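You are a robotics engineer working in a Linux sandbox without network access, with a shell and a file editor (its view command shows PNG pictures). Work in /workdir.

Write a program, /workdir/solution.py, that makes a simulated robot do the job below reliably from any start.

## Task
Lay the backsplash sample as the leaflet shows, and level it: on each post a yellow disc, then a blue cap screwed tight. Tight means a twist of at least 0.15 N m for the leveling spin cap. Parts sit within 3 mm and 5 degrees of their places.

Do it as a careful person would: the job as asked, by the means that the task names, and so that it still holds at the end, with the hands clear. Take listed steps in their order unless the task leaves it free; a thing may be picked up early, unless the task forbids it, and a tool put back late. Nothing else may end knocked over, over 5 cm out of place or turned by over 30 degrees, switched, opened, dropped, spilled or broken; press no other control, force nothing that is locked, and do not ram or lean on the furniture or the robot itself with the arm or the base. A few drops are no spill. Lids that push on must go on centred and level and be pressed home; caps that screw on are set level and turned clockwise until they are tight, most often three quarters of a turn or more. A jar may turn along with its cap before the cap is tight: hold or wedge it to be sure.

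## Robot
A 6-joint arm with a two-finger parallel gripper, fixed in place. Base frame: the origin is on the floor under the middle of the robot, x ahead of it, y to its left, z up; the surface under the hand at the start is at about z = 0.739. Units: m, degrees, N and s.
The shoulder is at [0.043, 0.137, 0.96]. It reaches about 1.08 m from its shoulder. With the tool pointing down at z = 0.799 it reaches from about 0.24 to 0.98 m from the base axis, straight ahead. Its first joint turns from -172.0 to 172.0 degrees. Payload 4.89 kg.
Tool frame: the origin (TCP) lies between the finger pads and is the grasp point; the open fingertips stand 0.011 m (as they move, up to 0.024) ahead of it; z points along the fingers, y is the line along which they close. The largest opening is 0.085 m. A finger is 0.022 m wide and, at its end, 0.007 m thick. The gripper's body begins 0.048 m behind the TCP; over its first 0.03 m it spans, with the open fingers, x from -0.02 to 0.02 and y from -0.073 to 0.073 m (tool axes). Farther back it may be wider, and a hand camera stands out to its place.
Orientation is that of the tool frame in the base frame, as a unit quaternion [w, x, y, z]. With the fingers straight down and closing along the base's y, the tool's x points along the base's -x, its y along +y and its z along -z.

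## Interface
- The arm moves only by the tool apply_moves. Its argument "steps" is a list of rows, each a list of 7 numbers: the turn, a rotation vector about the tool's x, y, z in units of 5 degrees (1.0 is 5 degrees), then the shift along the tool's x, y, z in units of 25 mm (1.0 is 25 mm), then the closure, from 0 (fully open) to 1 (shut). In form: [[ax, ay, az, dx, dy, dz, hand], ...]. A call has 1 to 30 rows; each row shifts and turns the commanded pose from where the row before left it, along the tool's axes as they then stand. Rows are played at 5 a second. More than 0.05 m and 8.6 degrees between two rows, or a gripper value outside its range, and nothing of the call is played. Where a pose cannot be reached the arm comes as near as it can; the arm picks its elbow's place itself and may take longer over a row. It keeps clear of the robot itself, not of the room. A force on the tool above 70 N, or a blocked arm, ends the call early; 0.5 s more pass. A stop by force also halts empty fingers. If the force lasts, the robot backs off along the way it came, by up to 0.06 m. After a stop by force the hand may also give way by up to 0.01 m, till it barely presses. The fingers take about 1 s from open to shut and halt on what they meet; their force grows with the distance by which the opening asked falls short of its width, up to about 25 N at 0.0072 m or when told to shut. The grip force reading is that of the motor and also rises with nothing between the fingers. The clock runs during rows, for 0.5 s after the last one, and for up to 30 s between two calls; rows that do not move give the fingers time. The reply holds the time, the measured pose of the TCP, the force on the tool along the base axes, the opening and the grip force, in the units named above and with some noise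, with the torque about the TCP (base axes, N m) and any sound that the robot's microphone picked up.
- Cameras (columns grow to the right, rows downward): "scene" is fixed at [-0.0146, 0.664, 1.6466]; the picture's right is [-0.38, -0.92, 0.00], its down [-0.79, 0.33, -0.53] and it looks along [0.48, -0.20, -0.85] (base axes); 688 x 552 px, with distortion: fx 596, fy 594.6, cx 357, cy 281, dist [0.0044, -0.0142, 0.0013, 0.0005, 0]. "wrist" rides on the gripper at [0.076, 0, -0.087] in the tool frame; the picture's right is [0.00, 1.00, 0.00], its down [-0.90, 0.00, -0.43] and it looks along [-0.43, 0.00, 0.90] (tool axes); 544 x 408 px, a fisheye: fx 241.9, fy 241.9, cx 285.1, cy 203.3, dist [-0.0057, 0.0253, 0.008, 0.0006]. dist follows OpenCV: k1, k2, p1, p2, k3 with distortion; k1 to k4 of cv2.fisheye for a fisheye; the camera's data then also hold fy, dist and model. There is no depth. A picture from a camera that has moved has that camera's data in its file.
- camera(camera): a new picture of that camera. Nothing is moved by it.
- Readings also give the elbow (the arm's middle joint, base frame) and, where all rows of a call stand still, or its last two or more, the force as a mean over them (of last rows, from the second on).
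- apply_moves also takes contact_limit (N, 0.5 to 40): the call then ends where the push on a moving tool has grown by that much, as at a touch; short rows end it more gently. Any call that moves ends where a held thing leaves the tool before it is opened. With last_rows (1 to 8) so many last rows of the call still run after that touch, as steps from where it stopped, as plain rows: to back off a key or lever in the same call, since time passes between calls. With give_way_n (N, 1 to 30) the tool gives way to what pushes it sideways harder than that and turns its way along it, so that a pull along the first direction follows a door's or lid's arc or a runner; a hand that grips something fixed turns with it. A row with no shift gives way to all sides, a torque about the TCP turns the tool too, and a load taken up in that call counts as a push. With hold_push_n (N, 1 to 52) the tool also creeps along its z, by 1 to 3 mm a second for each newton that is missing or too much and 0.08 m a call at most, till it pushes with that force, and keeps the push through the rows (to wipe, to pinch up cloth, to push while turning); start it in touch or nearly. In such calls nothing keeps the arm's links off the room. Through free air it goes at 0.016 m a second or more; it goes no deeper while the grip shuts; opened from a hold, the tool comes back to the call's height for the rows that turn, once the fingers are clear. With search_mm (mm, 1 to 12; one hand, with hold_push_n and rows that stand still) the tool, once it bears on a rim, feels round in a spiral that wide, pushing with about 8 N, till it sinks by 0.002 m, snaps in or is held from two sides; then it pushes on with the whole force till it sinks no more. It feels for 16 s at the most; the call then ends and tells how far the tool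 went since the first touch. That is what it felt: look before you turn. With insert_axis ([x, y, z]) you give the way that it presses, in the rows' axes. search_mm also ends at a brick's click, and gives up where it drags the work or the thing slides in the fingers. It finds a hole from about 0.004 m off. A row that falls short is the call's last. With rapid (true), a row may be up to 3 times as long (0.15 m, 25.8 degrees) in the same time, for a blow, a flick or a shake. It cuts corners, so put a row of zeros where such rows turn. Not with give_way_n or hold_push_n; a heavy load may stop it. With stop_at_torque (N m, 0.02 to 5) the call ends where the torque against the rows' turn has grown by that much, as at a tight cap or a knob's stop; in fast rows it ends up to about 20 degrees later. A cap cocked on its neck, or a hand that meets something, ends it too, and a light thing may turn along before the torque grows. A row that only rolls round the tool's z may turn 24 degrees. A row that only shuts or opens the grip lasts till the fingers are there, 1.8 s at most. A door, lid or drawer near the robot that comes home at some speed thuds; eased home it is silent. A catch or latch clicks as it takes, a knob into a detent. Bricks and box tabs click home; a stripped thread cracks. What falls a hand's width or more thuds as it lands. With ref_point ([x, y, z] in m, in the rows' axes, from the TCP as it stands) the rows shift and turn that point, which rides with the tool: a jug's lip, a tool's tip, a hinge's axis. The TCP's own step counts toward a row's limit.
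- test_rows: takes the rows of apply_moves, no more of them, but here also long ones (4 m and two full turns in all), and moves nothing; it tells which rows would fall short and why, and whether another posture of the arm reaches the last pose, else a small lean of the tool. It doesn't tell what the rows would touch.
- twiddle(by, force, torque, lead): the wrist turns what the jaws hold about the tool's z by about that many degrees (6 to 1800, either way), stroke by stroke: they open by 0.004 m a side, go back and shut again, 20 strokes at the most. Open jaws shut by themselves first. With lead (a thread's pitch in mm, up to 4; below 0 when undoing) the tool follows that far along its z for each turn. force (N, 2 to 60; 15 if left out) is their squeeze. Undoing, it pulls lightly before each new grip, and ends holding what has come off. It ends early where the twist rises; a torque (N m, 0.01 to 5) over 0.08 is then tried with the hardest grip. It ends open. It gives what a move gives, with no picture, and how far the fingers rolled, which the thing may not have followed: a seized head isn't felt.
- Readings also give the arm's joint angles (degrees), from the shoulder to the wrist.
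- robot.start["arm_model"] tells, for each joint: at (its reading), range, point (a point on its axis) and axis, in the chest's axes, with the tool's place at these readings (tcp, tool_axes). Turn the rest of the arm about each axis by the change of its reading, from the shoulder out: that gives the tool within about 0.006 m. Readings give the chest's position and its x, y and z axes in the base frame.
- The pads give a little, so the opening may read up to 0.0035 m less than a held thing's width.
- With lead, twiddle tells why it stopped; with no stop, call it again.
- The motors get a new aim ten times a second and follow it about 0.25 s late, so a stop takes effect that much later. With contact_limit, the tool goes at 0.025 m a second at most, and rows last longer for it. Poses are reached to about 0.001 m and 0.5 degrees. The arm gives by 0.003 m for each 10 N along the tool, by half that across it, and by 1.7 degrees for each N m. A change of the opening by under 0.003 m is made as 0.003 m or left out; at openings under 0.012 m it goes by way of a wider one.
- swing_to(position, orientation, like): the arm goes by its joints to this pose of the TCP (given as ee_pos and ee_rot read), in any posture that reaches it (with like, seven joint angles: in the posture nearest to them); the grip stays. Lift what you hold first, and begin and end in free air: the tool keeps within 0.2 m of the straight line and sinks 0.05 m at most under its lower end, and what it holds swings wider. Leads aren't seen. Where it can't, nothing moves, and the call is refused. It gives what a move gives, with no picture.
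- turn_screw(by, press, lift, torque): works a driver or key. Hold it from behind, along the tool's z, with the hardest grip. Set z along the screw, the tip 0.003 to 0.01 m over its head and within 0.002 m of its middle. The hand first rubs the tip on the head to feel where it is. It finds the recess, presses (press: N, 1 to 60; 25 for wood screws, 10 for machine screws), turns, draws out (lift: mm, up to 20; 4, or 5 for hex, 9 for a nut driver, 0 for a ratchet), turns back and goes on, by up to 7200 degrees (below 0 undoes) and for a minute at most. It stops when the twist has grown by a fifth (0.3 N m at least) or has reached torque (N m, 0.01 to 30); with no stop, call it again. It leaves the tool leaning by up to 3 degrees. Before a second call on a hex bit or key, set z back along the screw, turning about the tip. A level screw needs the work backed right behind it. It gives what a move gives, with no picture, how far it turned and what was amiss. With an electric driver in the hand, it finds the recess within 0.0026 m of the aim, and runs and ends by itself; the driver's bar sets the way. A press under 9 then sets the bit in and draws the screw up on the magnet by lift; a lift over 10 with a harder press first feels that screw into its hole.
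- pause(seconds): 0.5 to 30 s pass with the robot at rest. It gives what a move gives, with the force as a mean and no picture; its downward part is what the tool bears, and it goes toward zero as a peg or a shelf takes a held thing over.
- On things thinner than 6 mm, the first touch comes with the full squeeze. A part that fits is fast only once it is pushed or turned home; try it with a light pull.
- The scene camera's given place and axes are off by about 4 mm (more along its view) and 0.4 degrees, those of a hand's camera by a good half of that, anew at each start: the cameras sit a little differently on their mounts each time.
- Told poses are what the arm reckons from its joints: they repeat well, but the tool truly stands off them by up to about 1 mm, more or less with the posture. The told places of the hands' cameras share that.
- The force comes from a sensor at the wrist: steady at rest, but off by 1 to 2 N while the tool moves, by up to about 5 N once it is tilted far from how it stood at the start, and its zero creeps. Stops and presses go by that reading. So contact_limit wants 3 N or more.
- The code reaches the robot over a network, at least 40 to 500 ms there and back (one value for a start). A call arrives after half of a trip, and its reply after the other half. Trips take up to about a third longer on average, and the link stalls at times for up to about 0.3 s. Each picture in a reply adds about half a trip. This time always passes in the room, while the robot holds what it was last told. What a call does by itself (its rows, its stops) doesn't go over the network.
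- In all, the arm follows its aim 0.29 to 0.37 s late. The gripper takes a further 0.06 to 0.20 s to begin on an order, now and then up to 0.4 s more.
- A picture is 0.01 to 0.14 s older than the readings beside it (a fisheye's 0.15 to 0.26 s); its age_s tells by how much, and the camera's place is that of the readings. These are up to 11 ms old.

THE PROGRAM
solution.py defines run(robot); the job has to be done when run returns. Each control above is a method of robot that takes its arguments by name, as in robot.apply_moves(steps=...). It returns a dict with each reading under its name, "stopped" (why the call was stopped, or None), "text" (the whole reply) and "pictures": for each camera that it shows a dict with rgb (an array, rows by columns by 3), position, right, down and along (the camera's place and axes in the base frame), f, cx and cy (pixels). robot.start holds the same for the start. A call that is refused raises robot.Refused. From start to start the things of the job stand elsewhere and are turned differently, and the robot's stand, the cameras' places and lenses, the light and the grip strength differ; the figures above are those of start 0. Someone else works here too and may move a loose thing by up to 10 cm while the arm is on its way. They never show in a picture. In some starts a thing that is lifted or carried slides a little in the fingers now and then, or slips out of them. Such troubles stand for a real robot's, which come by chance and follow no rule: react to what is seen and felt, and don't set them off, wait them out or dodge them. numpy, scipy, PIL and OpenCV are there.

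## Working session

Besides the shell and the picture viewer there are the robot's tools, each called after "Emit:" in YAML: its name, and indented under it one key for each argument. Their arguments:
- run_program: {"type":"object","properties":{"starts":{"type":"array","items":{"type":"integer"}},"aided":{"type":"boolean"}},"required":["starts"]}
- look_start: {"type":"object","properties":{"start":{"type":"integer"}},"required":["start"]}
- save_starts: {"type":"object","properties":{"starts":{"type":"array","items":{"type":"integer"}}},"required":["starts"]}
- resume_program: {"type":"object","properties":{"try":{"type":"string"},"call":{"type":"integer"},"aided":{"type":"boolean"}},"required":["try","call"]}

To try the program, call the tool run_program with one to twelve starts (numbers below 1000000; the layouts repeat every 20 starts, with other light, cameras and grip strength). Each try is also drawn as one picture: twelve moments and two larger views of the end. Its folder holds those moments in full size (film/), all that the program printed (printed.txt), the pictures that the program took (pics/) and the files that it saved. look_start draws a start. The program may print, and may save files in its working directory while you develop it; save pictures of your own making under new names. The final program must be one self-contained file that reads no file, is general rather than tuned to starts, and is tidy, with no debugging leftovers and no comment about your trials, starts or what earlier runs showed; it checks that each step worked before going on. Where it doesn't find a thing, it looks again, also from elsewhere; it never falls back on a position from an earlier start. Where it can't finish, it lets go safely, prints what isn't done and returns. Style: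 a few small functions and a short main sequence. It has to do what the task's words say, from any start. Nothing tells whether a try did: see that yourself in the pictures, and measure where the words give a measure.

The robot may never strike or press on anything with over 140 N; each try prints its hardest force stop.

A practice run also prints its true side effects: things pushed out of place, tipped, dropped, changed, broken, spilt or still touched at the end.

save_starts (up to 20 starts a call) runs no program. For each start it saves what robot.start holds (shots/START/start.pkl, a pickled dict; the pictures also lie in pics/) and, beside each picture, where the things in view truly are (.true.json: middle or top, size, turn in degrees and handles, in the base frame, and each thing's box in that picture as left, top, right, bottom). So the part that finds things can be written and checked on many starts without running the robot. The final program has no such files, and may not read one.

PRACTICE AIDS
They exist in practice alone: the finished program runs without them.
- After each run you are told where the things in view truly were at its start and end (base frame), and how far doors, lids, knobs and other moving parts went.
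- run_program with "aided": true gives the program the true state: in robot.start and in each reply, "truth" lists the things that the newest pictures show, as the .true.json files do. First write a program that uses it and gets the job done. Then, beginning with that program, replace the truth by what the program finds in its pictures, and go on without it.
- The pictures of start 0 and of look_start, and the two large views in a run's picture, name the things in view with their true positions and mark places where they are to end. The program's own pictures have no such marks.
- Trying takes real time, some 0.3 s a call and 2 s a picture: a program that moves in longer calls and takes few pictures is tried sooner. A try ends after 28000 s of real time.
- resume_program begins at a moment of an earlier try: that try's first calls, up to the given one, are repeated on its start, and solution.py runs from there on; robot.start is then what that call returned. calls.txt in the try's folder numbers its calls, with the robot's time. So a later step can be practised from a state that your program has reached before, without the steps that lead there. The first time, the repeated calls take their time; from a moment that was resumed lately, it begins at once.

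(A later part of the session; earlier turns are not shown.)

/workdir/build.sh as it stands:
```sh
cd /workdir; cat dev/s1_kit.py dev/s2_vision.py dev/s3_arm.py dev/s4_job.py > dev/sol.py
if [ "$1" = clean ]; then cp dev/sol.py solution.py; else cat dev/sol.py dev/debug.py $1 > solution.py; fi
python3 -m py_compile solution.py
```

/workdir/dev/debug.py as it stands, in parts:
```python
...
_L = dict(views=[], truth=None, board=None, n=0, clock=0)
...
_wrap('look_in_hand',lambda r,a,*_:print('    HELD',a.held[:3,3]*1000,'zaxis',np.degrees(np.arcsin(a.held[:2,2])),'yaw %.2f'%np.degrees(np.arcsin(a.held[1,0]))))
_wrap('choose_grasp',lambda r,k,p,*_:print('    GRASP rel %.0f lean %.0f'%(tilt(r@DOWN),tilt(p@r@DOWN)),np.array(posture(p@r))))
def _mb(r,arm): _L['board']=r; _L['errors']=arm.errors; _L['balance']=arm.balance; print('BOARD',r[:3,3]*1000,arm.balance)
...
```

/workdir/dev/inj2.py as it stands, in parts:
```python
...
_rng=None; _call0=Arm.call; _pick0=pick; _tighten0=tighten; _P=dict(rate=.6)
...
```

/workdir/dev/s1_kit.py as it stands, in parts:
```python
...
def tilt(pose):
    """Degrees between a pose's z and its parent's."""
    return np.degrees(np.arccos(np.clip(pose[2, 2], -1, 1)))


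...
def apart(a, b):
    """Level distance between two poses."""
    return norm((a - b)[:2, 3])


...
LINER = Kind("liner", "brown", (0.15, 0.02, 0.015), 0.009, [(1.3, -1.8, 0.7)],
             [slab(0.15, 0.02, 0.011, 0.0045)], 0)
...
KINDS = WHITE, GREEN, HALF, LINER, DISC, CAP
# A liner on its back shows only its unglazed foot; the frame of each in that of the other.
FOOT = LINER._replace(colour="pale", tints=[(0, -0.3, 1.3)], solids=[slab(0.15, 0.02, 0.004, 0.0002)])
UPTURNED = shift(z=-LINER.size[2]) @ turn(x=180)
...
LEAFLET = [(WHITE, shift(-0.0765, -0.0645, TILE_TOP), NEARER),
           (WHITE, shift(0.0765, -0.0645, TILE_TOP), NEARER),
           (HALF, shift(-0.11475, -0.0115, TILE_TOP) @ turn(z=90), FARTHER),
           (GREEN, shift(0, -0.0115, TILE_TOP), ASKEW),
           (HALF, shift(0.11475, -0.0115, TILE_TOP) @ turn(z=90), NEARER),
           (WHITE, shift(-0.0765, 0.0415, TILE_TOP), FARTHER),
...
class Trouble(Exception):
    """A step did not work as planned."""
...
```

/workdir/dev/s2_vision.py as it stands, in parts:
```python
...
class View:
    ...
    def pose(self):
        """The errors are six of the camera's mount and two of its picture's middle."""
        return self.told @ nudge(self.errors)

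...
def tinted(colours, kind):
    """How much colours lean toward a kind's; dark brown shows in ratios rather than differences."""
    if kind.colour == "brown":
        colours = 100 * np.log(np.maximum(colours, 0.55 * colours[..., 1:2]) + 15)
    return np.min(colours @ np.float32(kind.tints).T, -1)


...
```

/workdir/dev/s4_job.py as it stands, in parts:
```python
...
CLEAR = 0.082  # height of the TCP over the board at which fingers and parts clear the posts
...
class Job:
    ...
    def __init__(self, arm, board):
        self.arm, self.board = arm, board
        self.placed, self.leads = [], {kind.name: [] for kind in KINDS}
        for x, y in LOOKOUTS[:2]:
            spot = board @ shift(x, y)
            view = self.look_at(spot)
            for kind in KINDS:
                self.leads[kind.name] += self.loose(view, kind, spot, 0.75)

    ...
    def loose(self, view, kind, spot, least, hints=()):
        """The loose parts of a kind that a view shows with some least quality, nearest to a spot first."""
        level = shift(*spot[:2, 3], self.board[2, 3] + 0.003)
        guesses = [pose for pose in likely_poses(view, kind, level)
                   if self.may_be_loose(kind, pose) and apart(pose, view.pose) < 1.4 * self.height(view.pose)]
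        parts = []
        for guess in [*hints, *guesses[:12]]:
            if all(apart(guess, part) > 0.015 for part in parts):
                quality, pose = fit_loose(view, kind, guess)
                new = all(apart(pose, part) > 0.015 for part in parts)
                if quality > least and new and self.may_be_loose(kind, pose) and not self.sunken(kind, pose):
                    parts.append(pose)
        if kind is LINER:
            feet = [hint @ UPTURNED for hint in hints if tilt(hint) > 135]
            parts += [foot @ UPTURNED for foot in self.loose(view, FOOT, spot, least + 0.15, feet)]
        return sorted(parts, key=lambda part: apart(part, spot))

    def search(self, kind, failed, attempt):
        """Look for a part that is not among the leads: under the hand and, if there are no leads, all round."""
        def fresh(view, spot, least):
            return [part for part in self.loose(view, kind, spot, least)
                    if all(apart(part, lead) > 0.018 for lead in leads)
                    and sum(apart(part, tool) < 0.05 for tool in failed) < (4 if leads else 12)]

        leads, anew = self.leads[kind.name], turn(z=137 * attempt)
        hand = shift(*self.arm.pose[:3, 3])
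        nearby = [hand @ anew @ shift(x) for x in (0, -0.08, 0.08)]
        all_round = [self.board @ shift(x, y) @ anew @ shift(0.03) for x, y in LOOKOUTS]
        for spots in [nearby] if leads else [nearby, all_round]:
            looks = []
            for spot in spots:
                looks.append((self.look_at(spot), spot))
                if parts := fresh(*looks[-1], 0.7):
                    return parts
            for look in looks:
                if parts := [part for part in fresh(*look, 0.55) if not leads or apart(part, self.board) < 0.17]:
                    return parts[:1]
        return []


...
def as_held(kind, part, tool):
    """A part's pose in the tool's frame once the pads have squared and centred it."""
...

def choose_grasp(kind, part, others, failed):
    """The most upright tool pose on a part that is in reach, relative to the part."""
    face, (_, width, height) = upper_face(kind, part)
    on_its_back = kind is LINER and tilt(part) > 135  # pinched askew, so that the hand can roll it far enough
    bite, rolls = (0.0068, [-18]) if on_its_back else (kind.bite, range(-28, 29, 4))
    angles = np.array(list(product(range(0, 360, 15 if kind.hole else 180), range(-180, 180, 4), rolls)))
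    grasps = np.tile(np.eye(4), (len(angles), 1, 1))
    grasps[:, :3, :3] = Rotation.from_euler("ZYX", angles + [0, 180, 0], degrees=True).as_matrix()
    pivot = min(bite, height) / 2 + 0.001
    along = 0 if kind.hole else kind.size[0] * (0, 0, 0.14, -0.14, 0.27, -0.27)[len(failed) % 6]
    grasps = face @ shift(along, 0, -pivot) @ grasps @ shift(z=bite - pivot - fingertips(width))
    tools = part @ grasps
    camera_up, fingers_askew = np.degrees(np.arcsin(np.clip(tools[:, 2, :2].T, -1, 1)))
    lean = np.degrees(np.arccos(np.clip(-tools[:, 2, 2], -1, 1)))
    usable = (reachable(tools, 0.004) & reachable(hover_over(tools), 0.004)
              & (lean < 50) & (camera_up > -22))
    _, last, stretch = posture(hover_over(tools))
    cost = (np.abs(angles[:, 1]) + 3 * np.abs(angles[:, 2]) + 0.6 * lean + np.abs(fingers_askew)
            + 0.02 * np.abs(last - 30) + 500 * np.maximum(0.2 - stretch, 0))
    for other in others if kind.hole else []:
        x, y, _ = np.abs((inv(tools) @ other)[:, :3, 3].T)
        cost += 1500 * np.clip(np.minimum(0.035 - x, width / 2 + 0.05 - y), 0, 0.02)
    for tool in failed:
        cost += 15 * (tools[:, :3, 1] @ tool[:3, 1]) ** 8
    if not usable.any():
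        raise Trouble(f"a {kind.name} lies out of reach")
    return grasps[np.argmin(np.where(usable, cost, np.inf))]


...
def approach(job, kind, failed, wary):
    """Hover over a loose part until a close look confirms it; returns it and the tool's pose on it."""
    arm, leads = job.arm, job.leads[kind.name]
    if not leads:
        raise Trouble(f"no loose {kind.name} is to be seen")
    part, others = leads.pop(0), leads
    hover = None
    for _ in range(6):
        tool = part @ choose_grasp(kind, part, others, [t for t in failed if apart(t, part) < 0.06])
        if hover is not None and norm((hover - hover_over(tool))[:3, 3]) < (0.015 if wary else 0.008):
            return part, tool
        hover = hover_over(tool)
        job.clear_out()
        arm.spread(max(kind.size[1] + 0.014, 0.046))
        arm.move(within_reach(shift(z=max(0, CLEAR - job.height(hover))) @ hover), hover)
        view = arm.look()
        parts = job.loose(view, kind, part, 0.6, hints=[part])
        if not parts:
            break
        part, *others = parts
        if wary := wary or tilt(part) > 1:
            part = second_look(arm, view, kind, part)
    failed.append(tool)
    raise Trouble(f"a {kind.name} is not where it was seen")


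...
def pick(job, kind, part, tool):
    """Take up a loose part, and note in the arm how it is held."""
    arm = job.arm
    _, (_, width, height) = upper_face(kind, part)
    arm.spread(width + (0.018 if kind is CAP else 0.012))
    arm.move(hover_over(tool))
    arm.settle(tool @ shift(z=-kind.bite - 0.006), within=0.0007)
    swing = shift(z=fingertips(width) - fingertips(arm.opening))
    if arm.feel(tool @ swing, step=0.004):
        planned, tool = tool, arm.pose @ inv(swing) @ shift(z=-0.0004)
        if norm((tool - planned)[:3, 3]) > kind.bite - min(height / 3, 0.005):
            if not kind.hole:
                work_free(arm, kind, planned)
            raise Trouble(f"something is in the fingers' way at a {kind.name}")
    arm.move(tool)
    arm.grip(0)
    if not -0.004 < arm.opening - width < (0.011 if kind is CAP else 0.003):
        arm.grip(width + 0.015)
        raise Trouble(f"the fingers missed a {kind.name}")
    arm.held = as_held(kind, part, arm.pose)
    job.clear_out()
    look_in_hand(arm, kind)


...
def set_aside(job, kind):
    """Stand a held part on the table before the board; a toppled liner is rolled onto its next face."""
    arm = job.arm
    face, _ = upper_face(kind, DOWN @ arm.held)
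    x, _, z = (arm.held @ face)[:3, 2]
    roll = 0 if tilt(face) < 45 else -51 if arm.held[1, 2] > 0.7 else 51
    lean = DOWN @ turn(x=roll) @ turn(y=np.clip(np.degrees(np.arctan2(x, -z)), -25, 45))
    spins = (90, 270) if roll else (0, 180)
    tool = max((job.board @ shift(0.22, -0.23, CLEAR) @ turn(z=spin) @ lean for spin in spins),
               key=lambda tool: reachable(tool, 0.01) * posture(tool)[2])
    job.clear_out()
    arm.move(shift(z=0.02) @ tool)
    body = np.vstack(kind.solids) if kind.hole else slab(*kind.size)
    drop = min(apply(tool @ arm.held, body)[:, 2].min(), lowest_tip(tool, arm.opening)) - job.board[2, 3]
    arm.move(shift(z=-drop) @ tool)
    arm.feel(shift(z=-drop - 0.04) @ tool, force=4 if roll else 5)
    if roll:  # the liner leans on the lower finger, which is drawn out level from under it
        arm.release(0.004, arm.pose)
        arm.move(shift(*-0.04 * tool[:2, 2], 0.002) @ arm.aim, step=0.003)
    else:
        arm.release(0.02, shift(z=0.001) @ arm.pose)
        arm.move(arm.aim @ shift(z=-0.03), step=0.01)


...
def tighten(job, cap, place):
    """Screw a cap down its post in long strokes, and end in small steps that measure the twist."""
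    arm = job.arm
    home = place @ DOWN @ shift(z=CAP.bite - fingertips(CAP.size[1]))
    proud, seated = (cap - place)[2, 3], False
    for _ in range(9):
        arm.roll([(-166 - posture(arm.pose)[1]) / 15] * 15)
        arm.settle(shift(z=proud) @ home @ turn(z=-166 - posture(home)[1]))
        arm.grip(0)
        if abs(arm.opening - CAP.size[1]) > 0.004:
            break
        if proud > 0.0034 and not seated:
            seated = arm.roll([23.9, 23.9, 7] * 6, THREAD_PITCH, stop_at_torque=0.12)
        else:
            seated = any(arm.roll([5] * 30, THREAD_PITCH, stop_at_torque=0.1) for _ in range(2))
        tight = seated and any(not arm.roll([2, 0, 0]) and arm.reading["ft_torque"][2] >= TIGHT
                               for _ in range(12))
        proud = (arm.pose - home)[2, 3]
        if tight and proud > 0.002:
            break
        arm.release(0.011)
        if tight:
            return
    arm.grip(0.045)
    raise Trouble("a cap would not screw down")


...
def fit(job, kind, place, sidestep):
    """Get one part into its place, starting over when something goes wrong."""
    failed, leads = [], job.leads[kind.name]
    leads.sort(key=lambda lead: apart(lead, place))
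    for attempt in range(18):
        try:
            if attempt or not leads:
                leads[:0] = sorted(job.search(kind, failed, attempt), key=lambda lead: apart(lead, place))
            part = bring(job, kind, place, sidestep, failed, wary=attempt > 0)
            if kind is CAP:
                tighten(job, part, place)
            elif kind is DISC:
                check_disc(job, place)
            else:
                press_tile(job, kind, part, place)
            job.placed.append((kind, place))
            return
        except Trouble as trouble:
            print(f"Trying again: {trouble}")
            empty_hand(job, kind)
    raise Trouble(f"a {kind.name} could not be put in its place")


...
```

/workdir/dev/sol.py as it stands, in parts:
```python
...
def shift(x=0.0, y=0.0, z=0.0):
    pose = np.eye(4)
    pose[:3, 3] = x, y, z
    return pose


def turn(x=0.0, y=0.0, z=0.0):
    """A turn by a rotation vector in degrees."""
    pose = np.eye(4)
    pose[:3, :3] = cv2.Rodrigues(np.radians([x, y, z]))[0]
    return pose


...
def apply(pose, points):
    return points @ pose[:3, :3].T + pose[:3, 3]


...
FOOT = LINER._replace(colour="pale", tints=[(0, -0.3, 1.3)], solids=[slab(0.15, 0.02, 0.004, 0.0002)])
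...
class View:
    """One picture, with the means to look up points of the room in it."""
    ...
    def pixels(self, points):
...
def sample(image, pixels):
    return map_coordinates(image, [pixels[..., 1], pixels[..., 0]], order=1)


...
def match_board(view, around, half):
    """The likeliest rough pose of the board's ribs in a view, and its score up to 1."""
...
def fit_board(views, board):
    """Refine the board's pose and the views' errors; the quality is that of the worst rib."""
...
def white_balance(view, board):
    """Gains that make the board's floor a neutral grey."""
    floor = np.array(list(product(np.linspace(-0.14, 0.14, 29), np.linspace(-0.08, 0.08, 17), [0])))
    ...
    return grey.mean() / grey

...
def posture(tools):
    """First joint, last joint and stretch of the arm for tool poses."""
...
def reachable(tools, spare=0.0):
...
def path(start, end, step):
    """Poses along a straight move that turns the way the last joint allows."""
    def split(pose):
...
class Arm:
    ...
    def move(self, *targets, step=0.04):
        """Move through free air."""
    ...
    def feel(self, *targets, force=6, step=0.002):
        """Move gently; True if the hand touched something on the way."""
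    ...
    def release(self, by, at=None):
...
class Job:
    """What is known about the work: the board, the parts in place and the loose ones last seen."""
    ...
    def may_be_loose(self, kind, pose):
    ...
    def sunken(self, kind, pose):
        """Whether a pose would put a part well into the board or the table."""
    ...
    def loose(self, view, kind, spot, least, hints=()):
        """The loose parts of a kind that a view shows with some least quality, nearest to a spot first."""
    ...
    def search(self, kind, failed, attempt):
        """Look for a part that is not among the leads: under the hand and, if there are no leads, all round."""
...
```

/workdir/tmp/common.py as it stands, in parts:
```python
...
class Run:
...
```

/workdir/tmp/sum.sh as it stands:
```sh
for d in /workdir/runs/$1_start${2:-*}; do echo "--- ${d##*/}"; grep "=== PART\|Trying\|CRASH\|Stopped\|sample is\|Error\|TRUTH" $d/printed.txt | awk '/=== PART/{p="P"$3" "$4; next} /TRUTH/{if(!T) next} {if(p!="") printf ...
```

View /workdir/tmp/a.png

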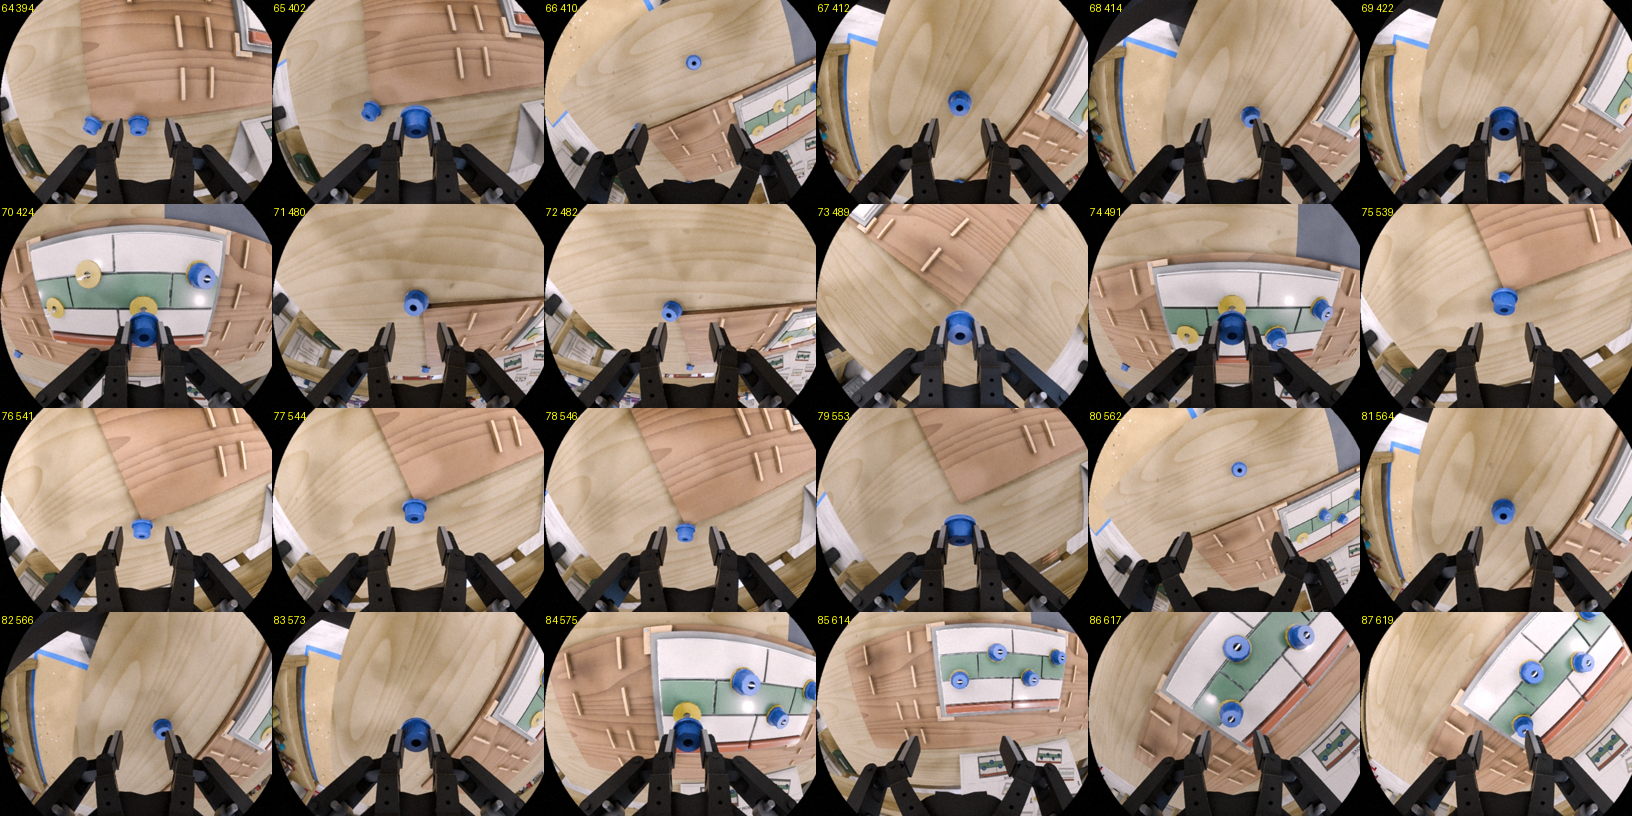

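```bash
cd /workdir && python3 - <<'EOF'
import re,glob,numpy as np
out=[]
for f in sorted(glob.glob('runs/01[2-6]*/printed.txt')+glob.glob('runs/020*/printed.txt')):
    L=open(f).read().split('\n'); z=lambda s:float(re.search(r'\[(.*?)\]',s).group(1).split()[2])-46.7
    for i,l in enumerate(L):
        if 'thread/feel' in l: first=None; n=0; touch='STOP' in l
        if 'tighten/grip' in l:
            n+=1
            if first is None: first=z(l)
        if 'tighten/release' in l and 'tighten' not in L[i+1]: out.append((round(z(L[i-1]),1),round(first,1),n,float(L[i-1].split('Tz ')[1].split()[0]),touch))
A=np.array(out); print(len(A),np.percentile(A[:,0],[0,10,50,90,100]),np.percentile(A[:,1],[0,10,50,90,100]),np.percentile(A[:,1]-A[:,0],[0,10,50,90,100]),np.bincount(A[:,2].astype(int)),np.percentile(A[:,3],[0,50,100]),A[:,4].mean())
EOF
grep -n "camera" runs/021_start108/calls.txt | tail -4; awk 'NR>=505 && NR<=575{printf "%s ",$2}' runs/021_start108/calls.txt
cat >> tmp/common.py <<'EOF'

class Clean:
    """a run without a log"""
    def __init__(s,n):
        a,b=n.split('.'); s.dir=glob.glob('/workdir/runs/%03d_start%s'%(int(a),b))[0]
        s.files=sorted(glob.glob(s.dir+'/pics/*_wrist.png'),key=lambda f:int(f.split('/')[-1].split('_')[0]))
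        v=Run('20.10').view(0); s.mount=inv(v.told)@v.tool; s.k={}
        v=s.view(2); r=match_board(v,shift(*v.tool[:2,3],.765),.28)[1]
        f=max((fit_board([v],p) for p in (r,r@shift(y=-.023)@turn(z=180))),key=lambda f:f.quality)
        vs=[v]+[s.view(i) for i in range(3,9)]; f=fit_board(vs,f.pose); s.B=f.pose; s.k=dict(errors=v.errors,balance=white_balance(v,f.pose)); s.q=f.quality
    def view(s,i,opening=.085):
        p=json.load(open(s.files[i][:-3]+'json')); p['rgb']=cv2.imread(s.files[i])[:,:,::-1]
        return View(p,View(p).told@s.mount,opening,**s.k)
EOF
cat > tmp/c1.py <<'EOF'
from common import *
def stat(v,c,yaw,tag):
    P=shift(*c)@turn(z=yaw)@shift(z=.0075); o=[]
    for y in (0,.022,-.022):
        px=v.pixels(apply(P,np.array([[x,y,0] for x in np.linspace(-.06,.06,25)]))); r,g,b=(np.log(sample(v.smooth[...,i],px)+8) for i in range(3))
        o.append('%5.2f %5.2f %3d (%.2f %.2f)'%(np.median(r-g),np.median(g-b),np.exp(np.median(g)),np.std(r-g),np.std(g-b)))
    print(tag,' | '.join(o))
for n in '17.24 17.27 19.4 20.10 20.13 20.14 20.15 20.17'.split():
    r=Run(n); k=0
    for i,m in enumerate(r.meta):
        T=[t for t in m['truth'] or [] if 'liner' in t['name'] and t['tilt']>170]
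        if T and k<2: k+=1; stat(r.view(i),T[0]['centre'],T[0]['yaw'],'%s:%d %s'%(n,i,m['where'][-7:]))
r=Clean('21.101'); print(r.q)
for i in (38,41,44): stat(r.view(i),[.638,.327,.787],-72,i)
EOF
python3 tmp/c1.py
```

```text
16 [-1.4  -1.25  0.1   0.9   1.  ] [ 9.   10.35 11.55 12.25 12.4 ] [ 9.6  10.   11.4  12.85 13.5 ] [ 0  0  0  0  0 16] [0.23  0.275 0.45 ] 0.9375
521:521 1012.4 s camera
559:559 1100.7 s camera
561:561 1103.9 s camera
563:563 1105.9 s camera
986.5 988.1 992.7 992.9 995.9 996.1 997.9 998.1 999.8 1001.6 1003.8 1005.1 1007.3 1009.1 1009.3 1012.2 1012.4 1013.7 1015.0 1016.2 1017.5 1020.2 1022.0 1025.9 1027.1 1029.2 1033.6 1035.4 1039.3 1040.5 1041.7 1043.0 1044.2 1046.2 1050.7 1052.7 1056.5 1057.8 1060.0 1064.8 1066.8 1070.7 1071.9 1073.9 1078.8 1080.6 1084.6 1085.8 1087.8 1093.8 1095.2 1097.3 1098.7 1100.5 1100.7 1103.8 1103.9 1105.8 1105.9 1110.0 1112.9 1114.1 1115.3 1116.6 1118.8 1119.8 1121.2 1123.4 1125.2 1127.8 17.24:15 _exp/_T  0.10  0.05 156 (0.01 0.01) |  0.19  0.36  64 (0.02 0.04) |  0.08  0.12 168 (0.01 0.02)
17.24:16 _exp/_T  0.09  0.05 174 (0.01 0.01) |  0.09  0.16 171 (0.01 0.02) |  0.12  0.24 140 (0.03 0.08)
17.27:17 _exp/_T  0.09  0.05 172 (0.01 0.01) |  0.19  0.74  62 (0.03 0.14) |  0.06  0.21 194 (0.01 0.06)
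17.27:18 _exp/_T  0.08  0.05 187 (0.03 0.03) |  0.08  0.25 190 (0.01 0.04) |  0.13  0.49 146 (0.03 0.17)
19.4:18 _exp/_T  0.08  0.02 164 (0.02 0.02) |  0.15  0.19 117 (0.01 0.01) |  0.18  0.12 137 (0.02 0.02)
19.4:19 _exp/_T  0.08  0.02 156 (0.02 0.02) |  0.15  0.19 111 (0.01 0.01) |  0.18  0.13 130 (0.02 0.02)
20.10:72 look_at  0.11  0.04 158 (0.01 0.01) |  0.23  0.40 132 (0.02 0.05) |  0.20  0.33 153 (0.02 0.05)
20.10:73 pproach  0.14  0.08 137 (0.01 0.02) |  0.23  0.42 117 (0.02 0.06) |  0.25  0.46 126 (0.03 0.08)
20.13:84 look_at  0.10  0.07 151 (0.01 0.01) |  0.08  0.36 117 (0.01 0.06) |  0.06  0.27 142 (0.01 0.05)
20.13:85 pproach  0.14  0.11 135 (0.01 0.02) |  0.09  0.40 116 (0.01 0.08) |  0.09  0.34 132 (0.02 0.09)
20.14:91 look_at  0.07  0.04 174 (0.00 0.00) |  0.11  0.26 147 (0.01 0.05) |  0.07  0.13 175 (0.01 0.03)
20.14:92 look_at  0.07  0.06 173 (0.01 0.02) |  0.09  0.21 159 (0.01 0.04) |  0.09  0.19 163 (0.01 0.05)
0.9772727272727273
38  0.06  0.06 160 (0.04 0.05) |  0.01  0.01  95 (0.08 0.15) |  0.08  0.08 143 (0.08 0.08)
41  0.08  0.10 144 (0.06 0.08) |  0.01  0.01  92 (0.06 0.09) |  0.02  0.02 142 (0.06 0.07)
44  0.07  0.08 165 (0.04 0.05) |  0.00 -0.01 105 (0.01 0.02) | -0.00 -0.02 172 (0.03 0.04)
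```

```bash
cd /workdir && cat > tmp/ev7.py <<'EOF'
from common import *
import sol,os
from multiprocessing import Pool
f='/workdir/tmp/foot.pkl'
if not os.path.exists(f):
    D=[]
    for n in '17.24 17.27 18.4 18.24 19.4 19.27 20.10 20.13 20.14 20.15 20.17 20.18'.split():
        r=Run(n); k=0; seen=[]
        for i,m in enumerate(r.meta):
            T=[t for t in m['truth'] or [] if 'liner' in t['name'] and t['tilt']>170]
            if n[0]=='1' and T and (k>1 or T[0]['centre'] in seen): continue
            if T and 'hand' not in m['where']: k+=1; seen.append(T[0]['centre']); D.append(('%s:%d'%(n,i),r.view(i),r.B,T[0]['centre']))
            elif not T and n[0]=='2' and m['kind']=='liner' and m['where'].endswith('look_at') and i%3==0: D.append(('%s:%d'%(n,i),r.view(i),r.B,None))
    r=Clean('21.101')
    for i in (38,39,40,41,42,43,44): D.append(('101:%d'%i,r.view(i,.046 if i==41 else .085),r.B,[.638,.327,.787]))
    for i in (34,35,36): D.append(('101:%d'%i,r.view(i,.046 if i>34 else .085),r.B,'any'))
    pickle.dump(D,open(f,'wb'))
D=pickle.load(open(f,'rb')); t0=sol.tinted
def one(d):
    tag,v,B,c=d; j=Job.__new__(Job); j.board=B; j.placed=[]; f0=sol.fit_loose; got=[]
    def f(v,k,g): s=f0(v,k,g); got.append(s); return s
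    sol.fit_loose=f; j.loose(v,FOOT,v.tool,.85); sol.fit_loose=f0
    mid=lambda p:apply(p,np.array([0,0,-.0075])); got=[s for s in got if j.may_be_loose(FOOT,s.pose) and not j.sunken(FOOT,s.pose)]
    ok=lambda s: c is not None and (isinstance(c,str) or norm(mid(s.pose)-c)<.02)
    b=max([s for s in got if ok(s)],key=lambda s:s.quality,default=None)
    return tag,c is not None,b.quality if b else 0,norm(mid(b.pose)-c)*1000 if b and not isinstance(c,str) else 0,max([s.quality for s in got if not ok(s)]+[0])
for a in sys.argv[1:]:
    if a!='now':
        k,c1,c2,w,top=map(float,a.split(','))
        def tinted(colours,kind):
            if kind.colour!='pale': return t0(colours,kind)
            r,g,b=np.moveaxis(np.log(colours+8),-1,0)
            return np.float32(w*np.minimum(colours[...,2],top)-k*np.hypot(r-g-c1,g-b-c2))
        sol.tinted=tinted
    with Pool(2) as p: R=p.map(one,D,1)
    print(a,'mean %.2f'%np.mean([x[2] for x in R if x[1]]),' '.join('%d/%d'%(x[2]*100,x[3]) for x in R if x[1]),'FALSE',sorted([(round(float(x[4]),2),x[0]) for x in R])[-4:])
print([x[0] for x in R if x[1]],len(R))
EOF
time python3 tmp/ev7.py now 250,.1,.055,.3,140 400,.11,.06,.3,140 400,.11,.06,.6,255
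```

```text
now mean 0.66 61/3 75/3 83/3 91/2 75/1 95/1 70/14 73/14 30/3 30/2 30/8 30/8 97/1 97/0 96/0 98/0 97/1 96/1 77/0 98/0 95/1 96/0 0/0 40/10 74/8 0/0 0/0 0/0 0/0 98/0 97/0 94/0 FALSE [(0.65, '20.10:99'), (0.67, '101:39'), (0.68, '20.14:94'), (0.81, '20.14:92')]
250,.1,.055,.3,140 mean 0.76 63/1 0/0 89/3 90/1 78/17 69/1 70/15 83/0 30/2 30/4 0/0 30/19 97/1 98/0 97/0 98/1 97/1 96/1 44/1 95/0 96/1 84/6 87/9 90/8 86/8 84/7 86/8 88/8 88/8 98/0 98/0 94/0 FALSE [(0.66, '20.13:86'), (0.67, '20.10:74'), (0.68, '18.4:22'), (0.7, '17.24:16')]
400,.11,.06,.3,140 mean 0.79 77/0 0/0 92/3 92/1 80/18 77/1 93/0 94/0 30/3 30/5 0/0 30/19 98/0 98/0 97/0 98/1 97/1 96/1 53/1 96/1 97/1 87/2 92/9 92/8 90/8 90/7 77/9 91/8 88/7 98/0 98/0 95/0 FALSE [(0.67, '20.10:74'), (0.68, '20.10:90'), (0.72, '18.4:22'), (0.75, '17.24:16')]
400,.11,.06,.6,255 mean 0.82 83/0 84/3 92/3 91/1 81/17 92/1 93/0 96/0 30/2 30/4 0/0 30/19 98/1 98/0 97/0 98/1 97/1 96/1 92/0 99/0 94/1 94/1 90/9 84/8 88/8 83/7 41/15 86/8 88/8 98/0 98/0 94/0 FALSE [(0.65, '20.14:94'), (0.67, '20.13:86'), (0.7, '20.10:74'), (0.82, '20.14:92')]
['17.24:15', '17.24:16', '17.27:17', '17.27:18', '18.4:17', '18.4:22', '18.24:22', '18.24:23', '19.4:18', '19.4:20', '19.27:22', '19.27:24', '20.10:72', '20.10:73', '20.10:74', '20.13:84', '20.13:85', '20.13:86', '20.14:91', '20.14:92', '20.14:93', '20.14:94', '101:38', '101:39', '101:40', '101:41', '101:42', '101:43', '101:44', '101:34', '101:35', '101:36'] 61
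real	1m38.465s
user	3m7.646s
sys	0m2.836s
```

```bash
cd /workdir && python3 - <<'EOF'
def sub(f,*pairs):
    s=open(f).read()
    for a,b in pairs:
        assert s.count(a)==1,(a,s.count(a)); s=s.replace(a,b)
    open(f,'w').write(s)
sub('dev/s1_kit.py',('tints=[(0, -0.3, 1.3)]','tints=[(0, 0, 0.45)]'))
sub('dev/s2_vision.py',('''dark brown shows in ratios rather than differences."""
''','''brown and pale show in ratios rather than differences."""
'''),('''    return np.min(colours @ np.float32(kind.tints).T, -1)
''','''    tint = np.min(colours @ np.float32(kind.tints).T, -1)
    if kind.colour == "pale":  # its hue lies between those of white tiles and wood
        tint -= 400 * norm(np.diff(np.log(colours + 8)) + np.float32([0.11, 0.06]), axis=-1)
    return tint
'''))
sub('dev/s4_job.py',
('least + 0.15, feet','least + 0.1, feet'),
('''        self.placed, self.leads = [], {kind.name: [] for kind in KINDS}
''','''        self.placed, self.leads = [], {kind.name: [] for kind in KINDS}
        self.rests = [board @ shift(x, -0.23) for x in (0.22, -0.02)]  # on the table, the freer one first
'''),
('''    def search(self, kind, failed, attempt):
        """Look for a part that is not among the leads: under the hand and, if there are no leads, all round."""
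''','''    def search(self, kind, place, failed, attempt):
        """Look for a part that is not among the leads: near its place, under the hand, or else all round."""
'''),
('''        nearby = [hand @ anew @ shift(x) for x in (0, -0.08, 0.08)]
''','''        nearby = [hand @ anew @ shift(x) for x in (0, -0.08, 0.08)]
        nearby.insert(3 if attempt % 3 else 0, place @ anew @ shift(0.03))
'''),
('def choose_grasp(kind, part, others, failed):','def choose_grasp(job, kind, part, others, failed):'),
('choose_grasp(kind, part, others, [t','choose_grasp(job, kind, part, others, [t'),
('''    on_its_back = kind is LINER and tilt(part) > 135  # pinched askew, so that the hand can roll it far enough
    bite, rolls = (0.0068, [-18]) if on_its_back else (kind.bite, range(-28, 29, 4))
''','''    bite, rolls = kind.bite, range(-28, 29, 4)
    if kind is LINER and tilt(part) > 135 and any(apart(part, rest) < 0.06 for rest in job.rests):
        bite, rolls = 0.007, [-17]  # pinched askew, so that the hand can roll it off its back
'''),
('''    arm.held = as_held(kind, part, arm.pose)
''','''    arm.held = as_held(kind, part, arm.pose)
    job.rests.sort(key=lambda rest: apart(rest, part) > 0.08)
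'''),
('''    tool = max((job.board @ shift(0.22, -0.23, CLEAR) @ turn(z=spin) @ lean for spin in spins),
               key=lambda tool: reachable(tool, 0.01) * posture(tool)[2])
''','''    tool = max((job.rests[0] @ shift(z=CLEAR) @ turn(z=spin) @ lean for spin in spins),
               key=lambda tool: reachable(tool, 0.01) * posture(tool)[2])
'''),
('''    arm.feel(shift(z=-drop - 0.04) @ tool, force=4 if roll else 5)
''','''    arm.feel(shift(z=-drop - 0.04) @ tool, force=4 if roll else 5)
    job.rests.reverse()
'''),
('if proud > 0.0034 and','if proud > 0.005 and'),('if tight and proud > 0.002:','if tight and proud > 0.004:'),
('job.search(kind, failed, attempt), key','job.search(kind, place, failed, attempt), key'),
)
sub('dev/debug.py',('lambda r,k,p,*_:print(\'    GRASP','lambda r,j,k,p,*_:print(\'    GRASP'))
EOF
sh build.sh; python3 tmp/ev7.py now | head -1
cat dev/inj.py > dev/inj2.py && cat >> dev/inj2.py <<'EOF'
_P['rate']=.25; _pick1=pick; _C={}
def pick(job,kind,part,tool):
    arm=job.arm; n=len(job.placed); c=_C.get(n,0); mine=kind is LINER or n in (14,16)
    if mine: _L['injected']=n
    _pick1(job,kind,part,tool); _C[n]=c+1
    if mine and c==0:
        place=job.board@LEAFLET[n][1]; u=_rng.uniform(.4,1.05); p=(1-u)*arm.pose[:2,3]+u*place[:2,3]
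        t=shift(*(p-arm.pose[:2,3]),.012)@shift(*(job.board[:2,1]*-.03*(kind is LINER)))@arm.pose
        t=t@(turn(x=_rng.uniform(22,38)*np.sign(t[:3,1]@job.board[:3,1])*-1) if kind is LINER else turn(y=_rng.uniform(35,55)))
        arm.move(t); arm.release(.03); raise Trouble('INJECTED TUMBLE')
EOF
sh build.sh dev/inj2.py
cat > tmp/sum2.sh <<'EOF'
cd /workdir; sh tmp/sum.sh $1 | sed 's/INJECTED //; s/ at \[.*//; s/a [a-z ]* needs a straighter grip/REGRIP/; s/a [a-z ]* is not where it was seen/NOTTHERE/; s/a part slipped out of the fingers/SLIP/; s/The sample is laid.*/OK/' | awk '/^(P|---)/{printf "\n%s",$0; next}{printf "; %s",$0}' | grep -v ": DROP$"; for d in runs/$1_*; do grep "=== DONE" $d/printed.txt | grep -o "truetilt [0-9]*" | cut -d' ' -f2 | tr '\n' ' '; echo; done
EOF
```

```text
now mean 0.82 81/0 85/3 92/3 92/1 81/17 92/1 93/0 96/0 30/2 30/4 0/0 30/19 98/1 98/0 97/0 98/1 97/1 96/1 80/0 98/0 98/1 93/1 91/9 90/8 90/8 87/7 43/17 90/8 86/8 98/0 98/0 94/0 FALSE [(0.65, '20.10:90'), (0.67, '20.13:86'), (0.69, '20.10:74'), (0.72, '18.4:22')]
```

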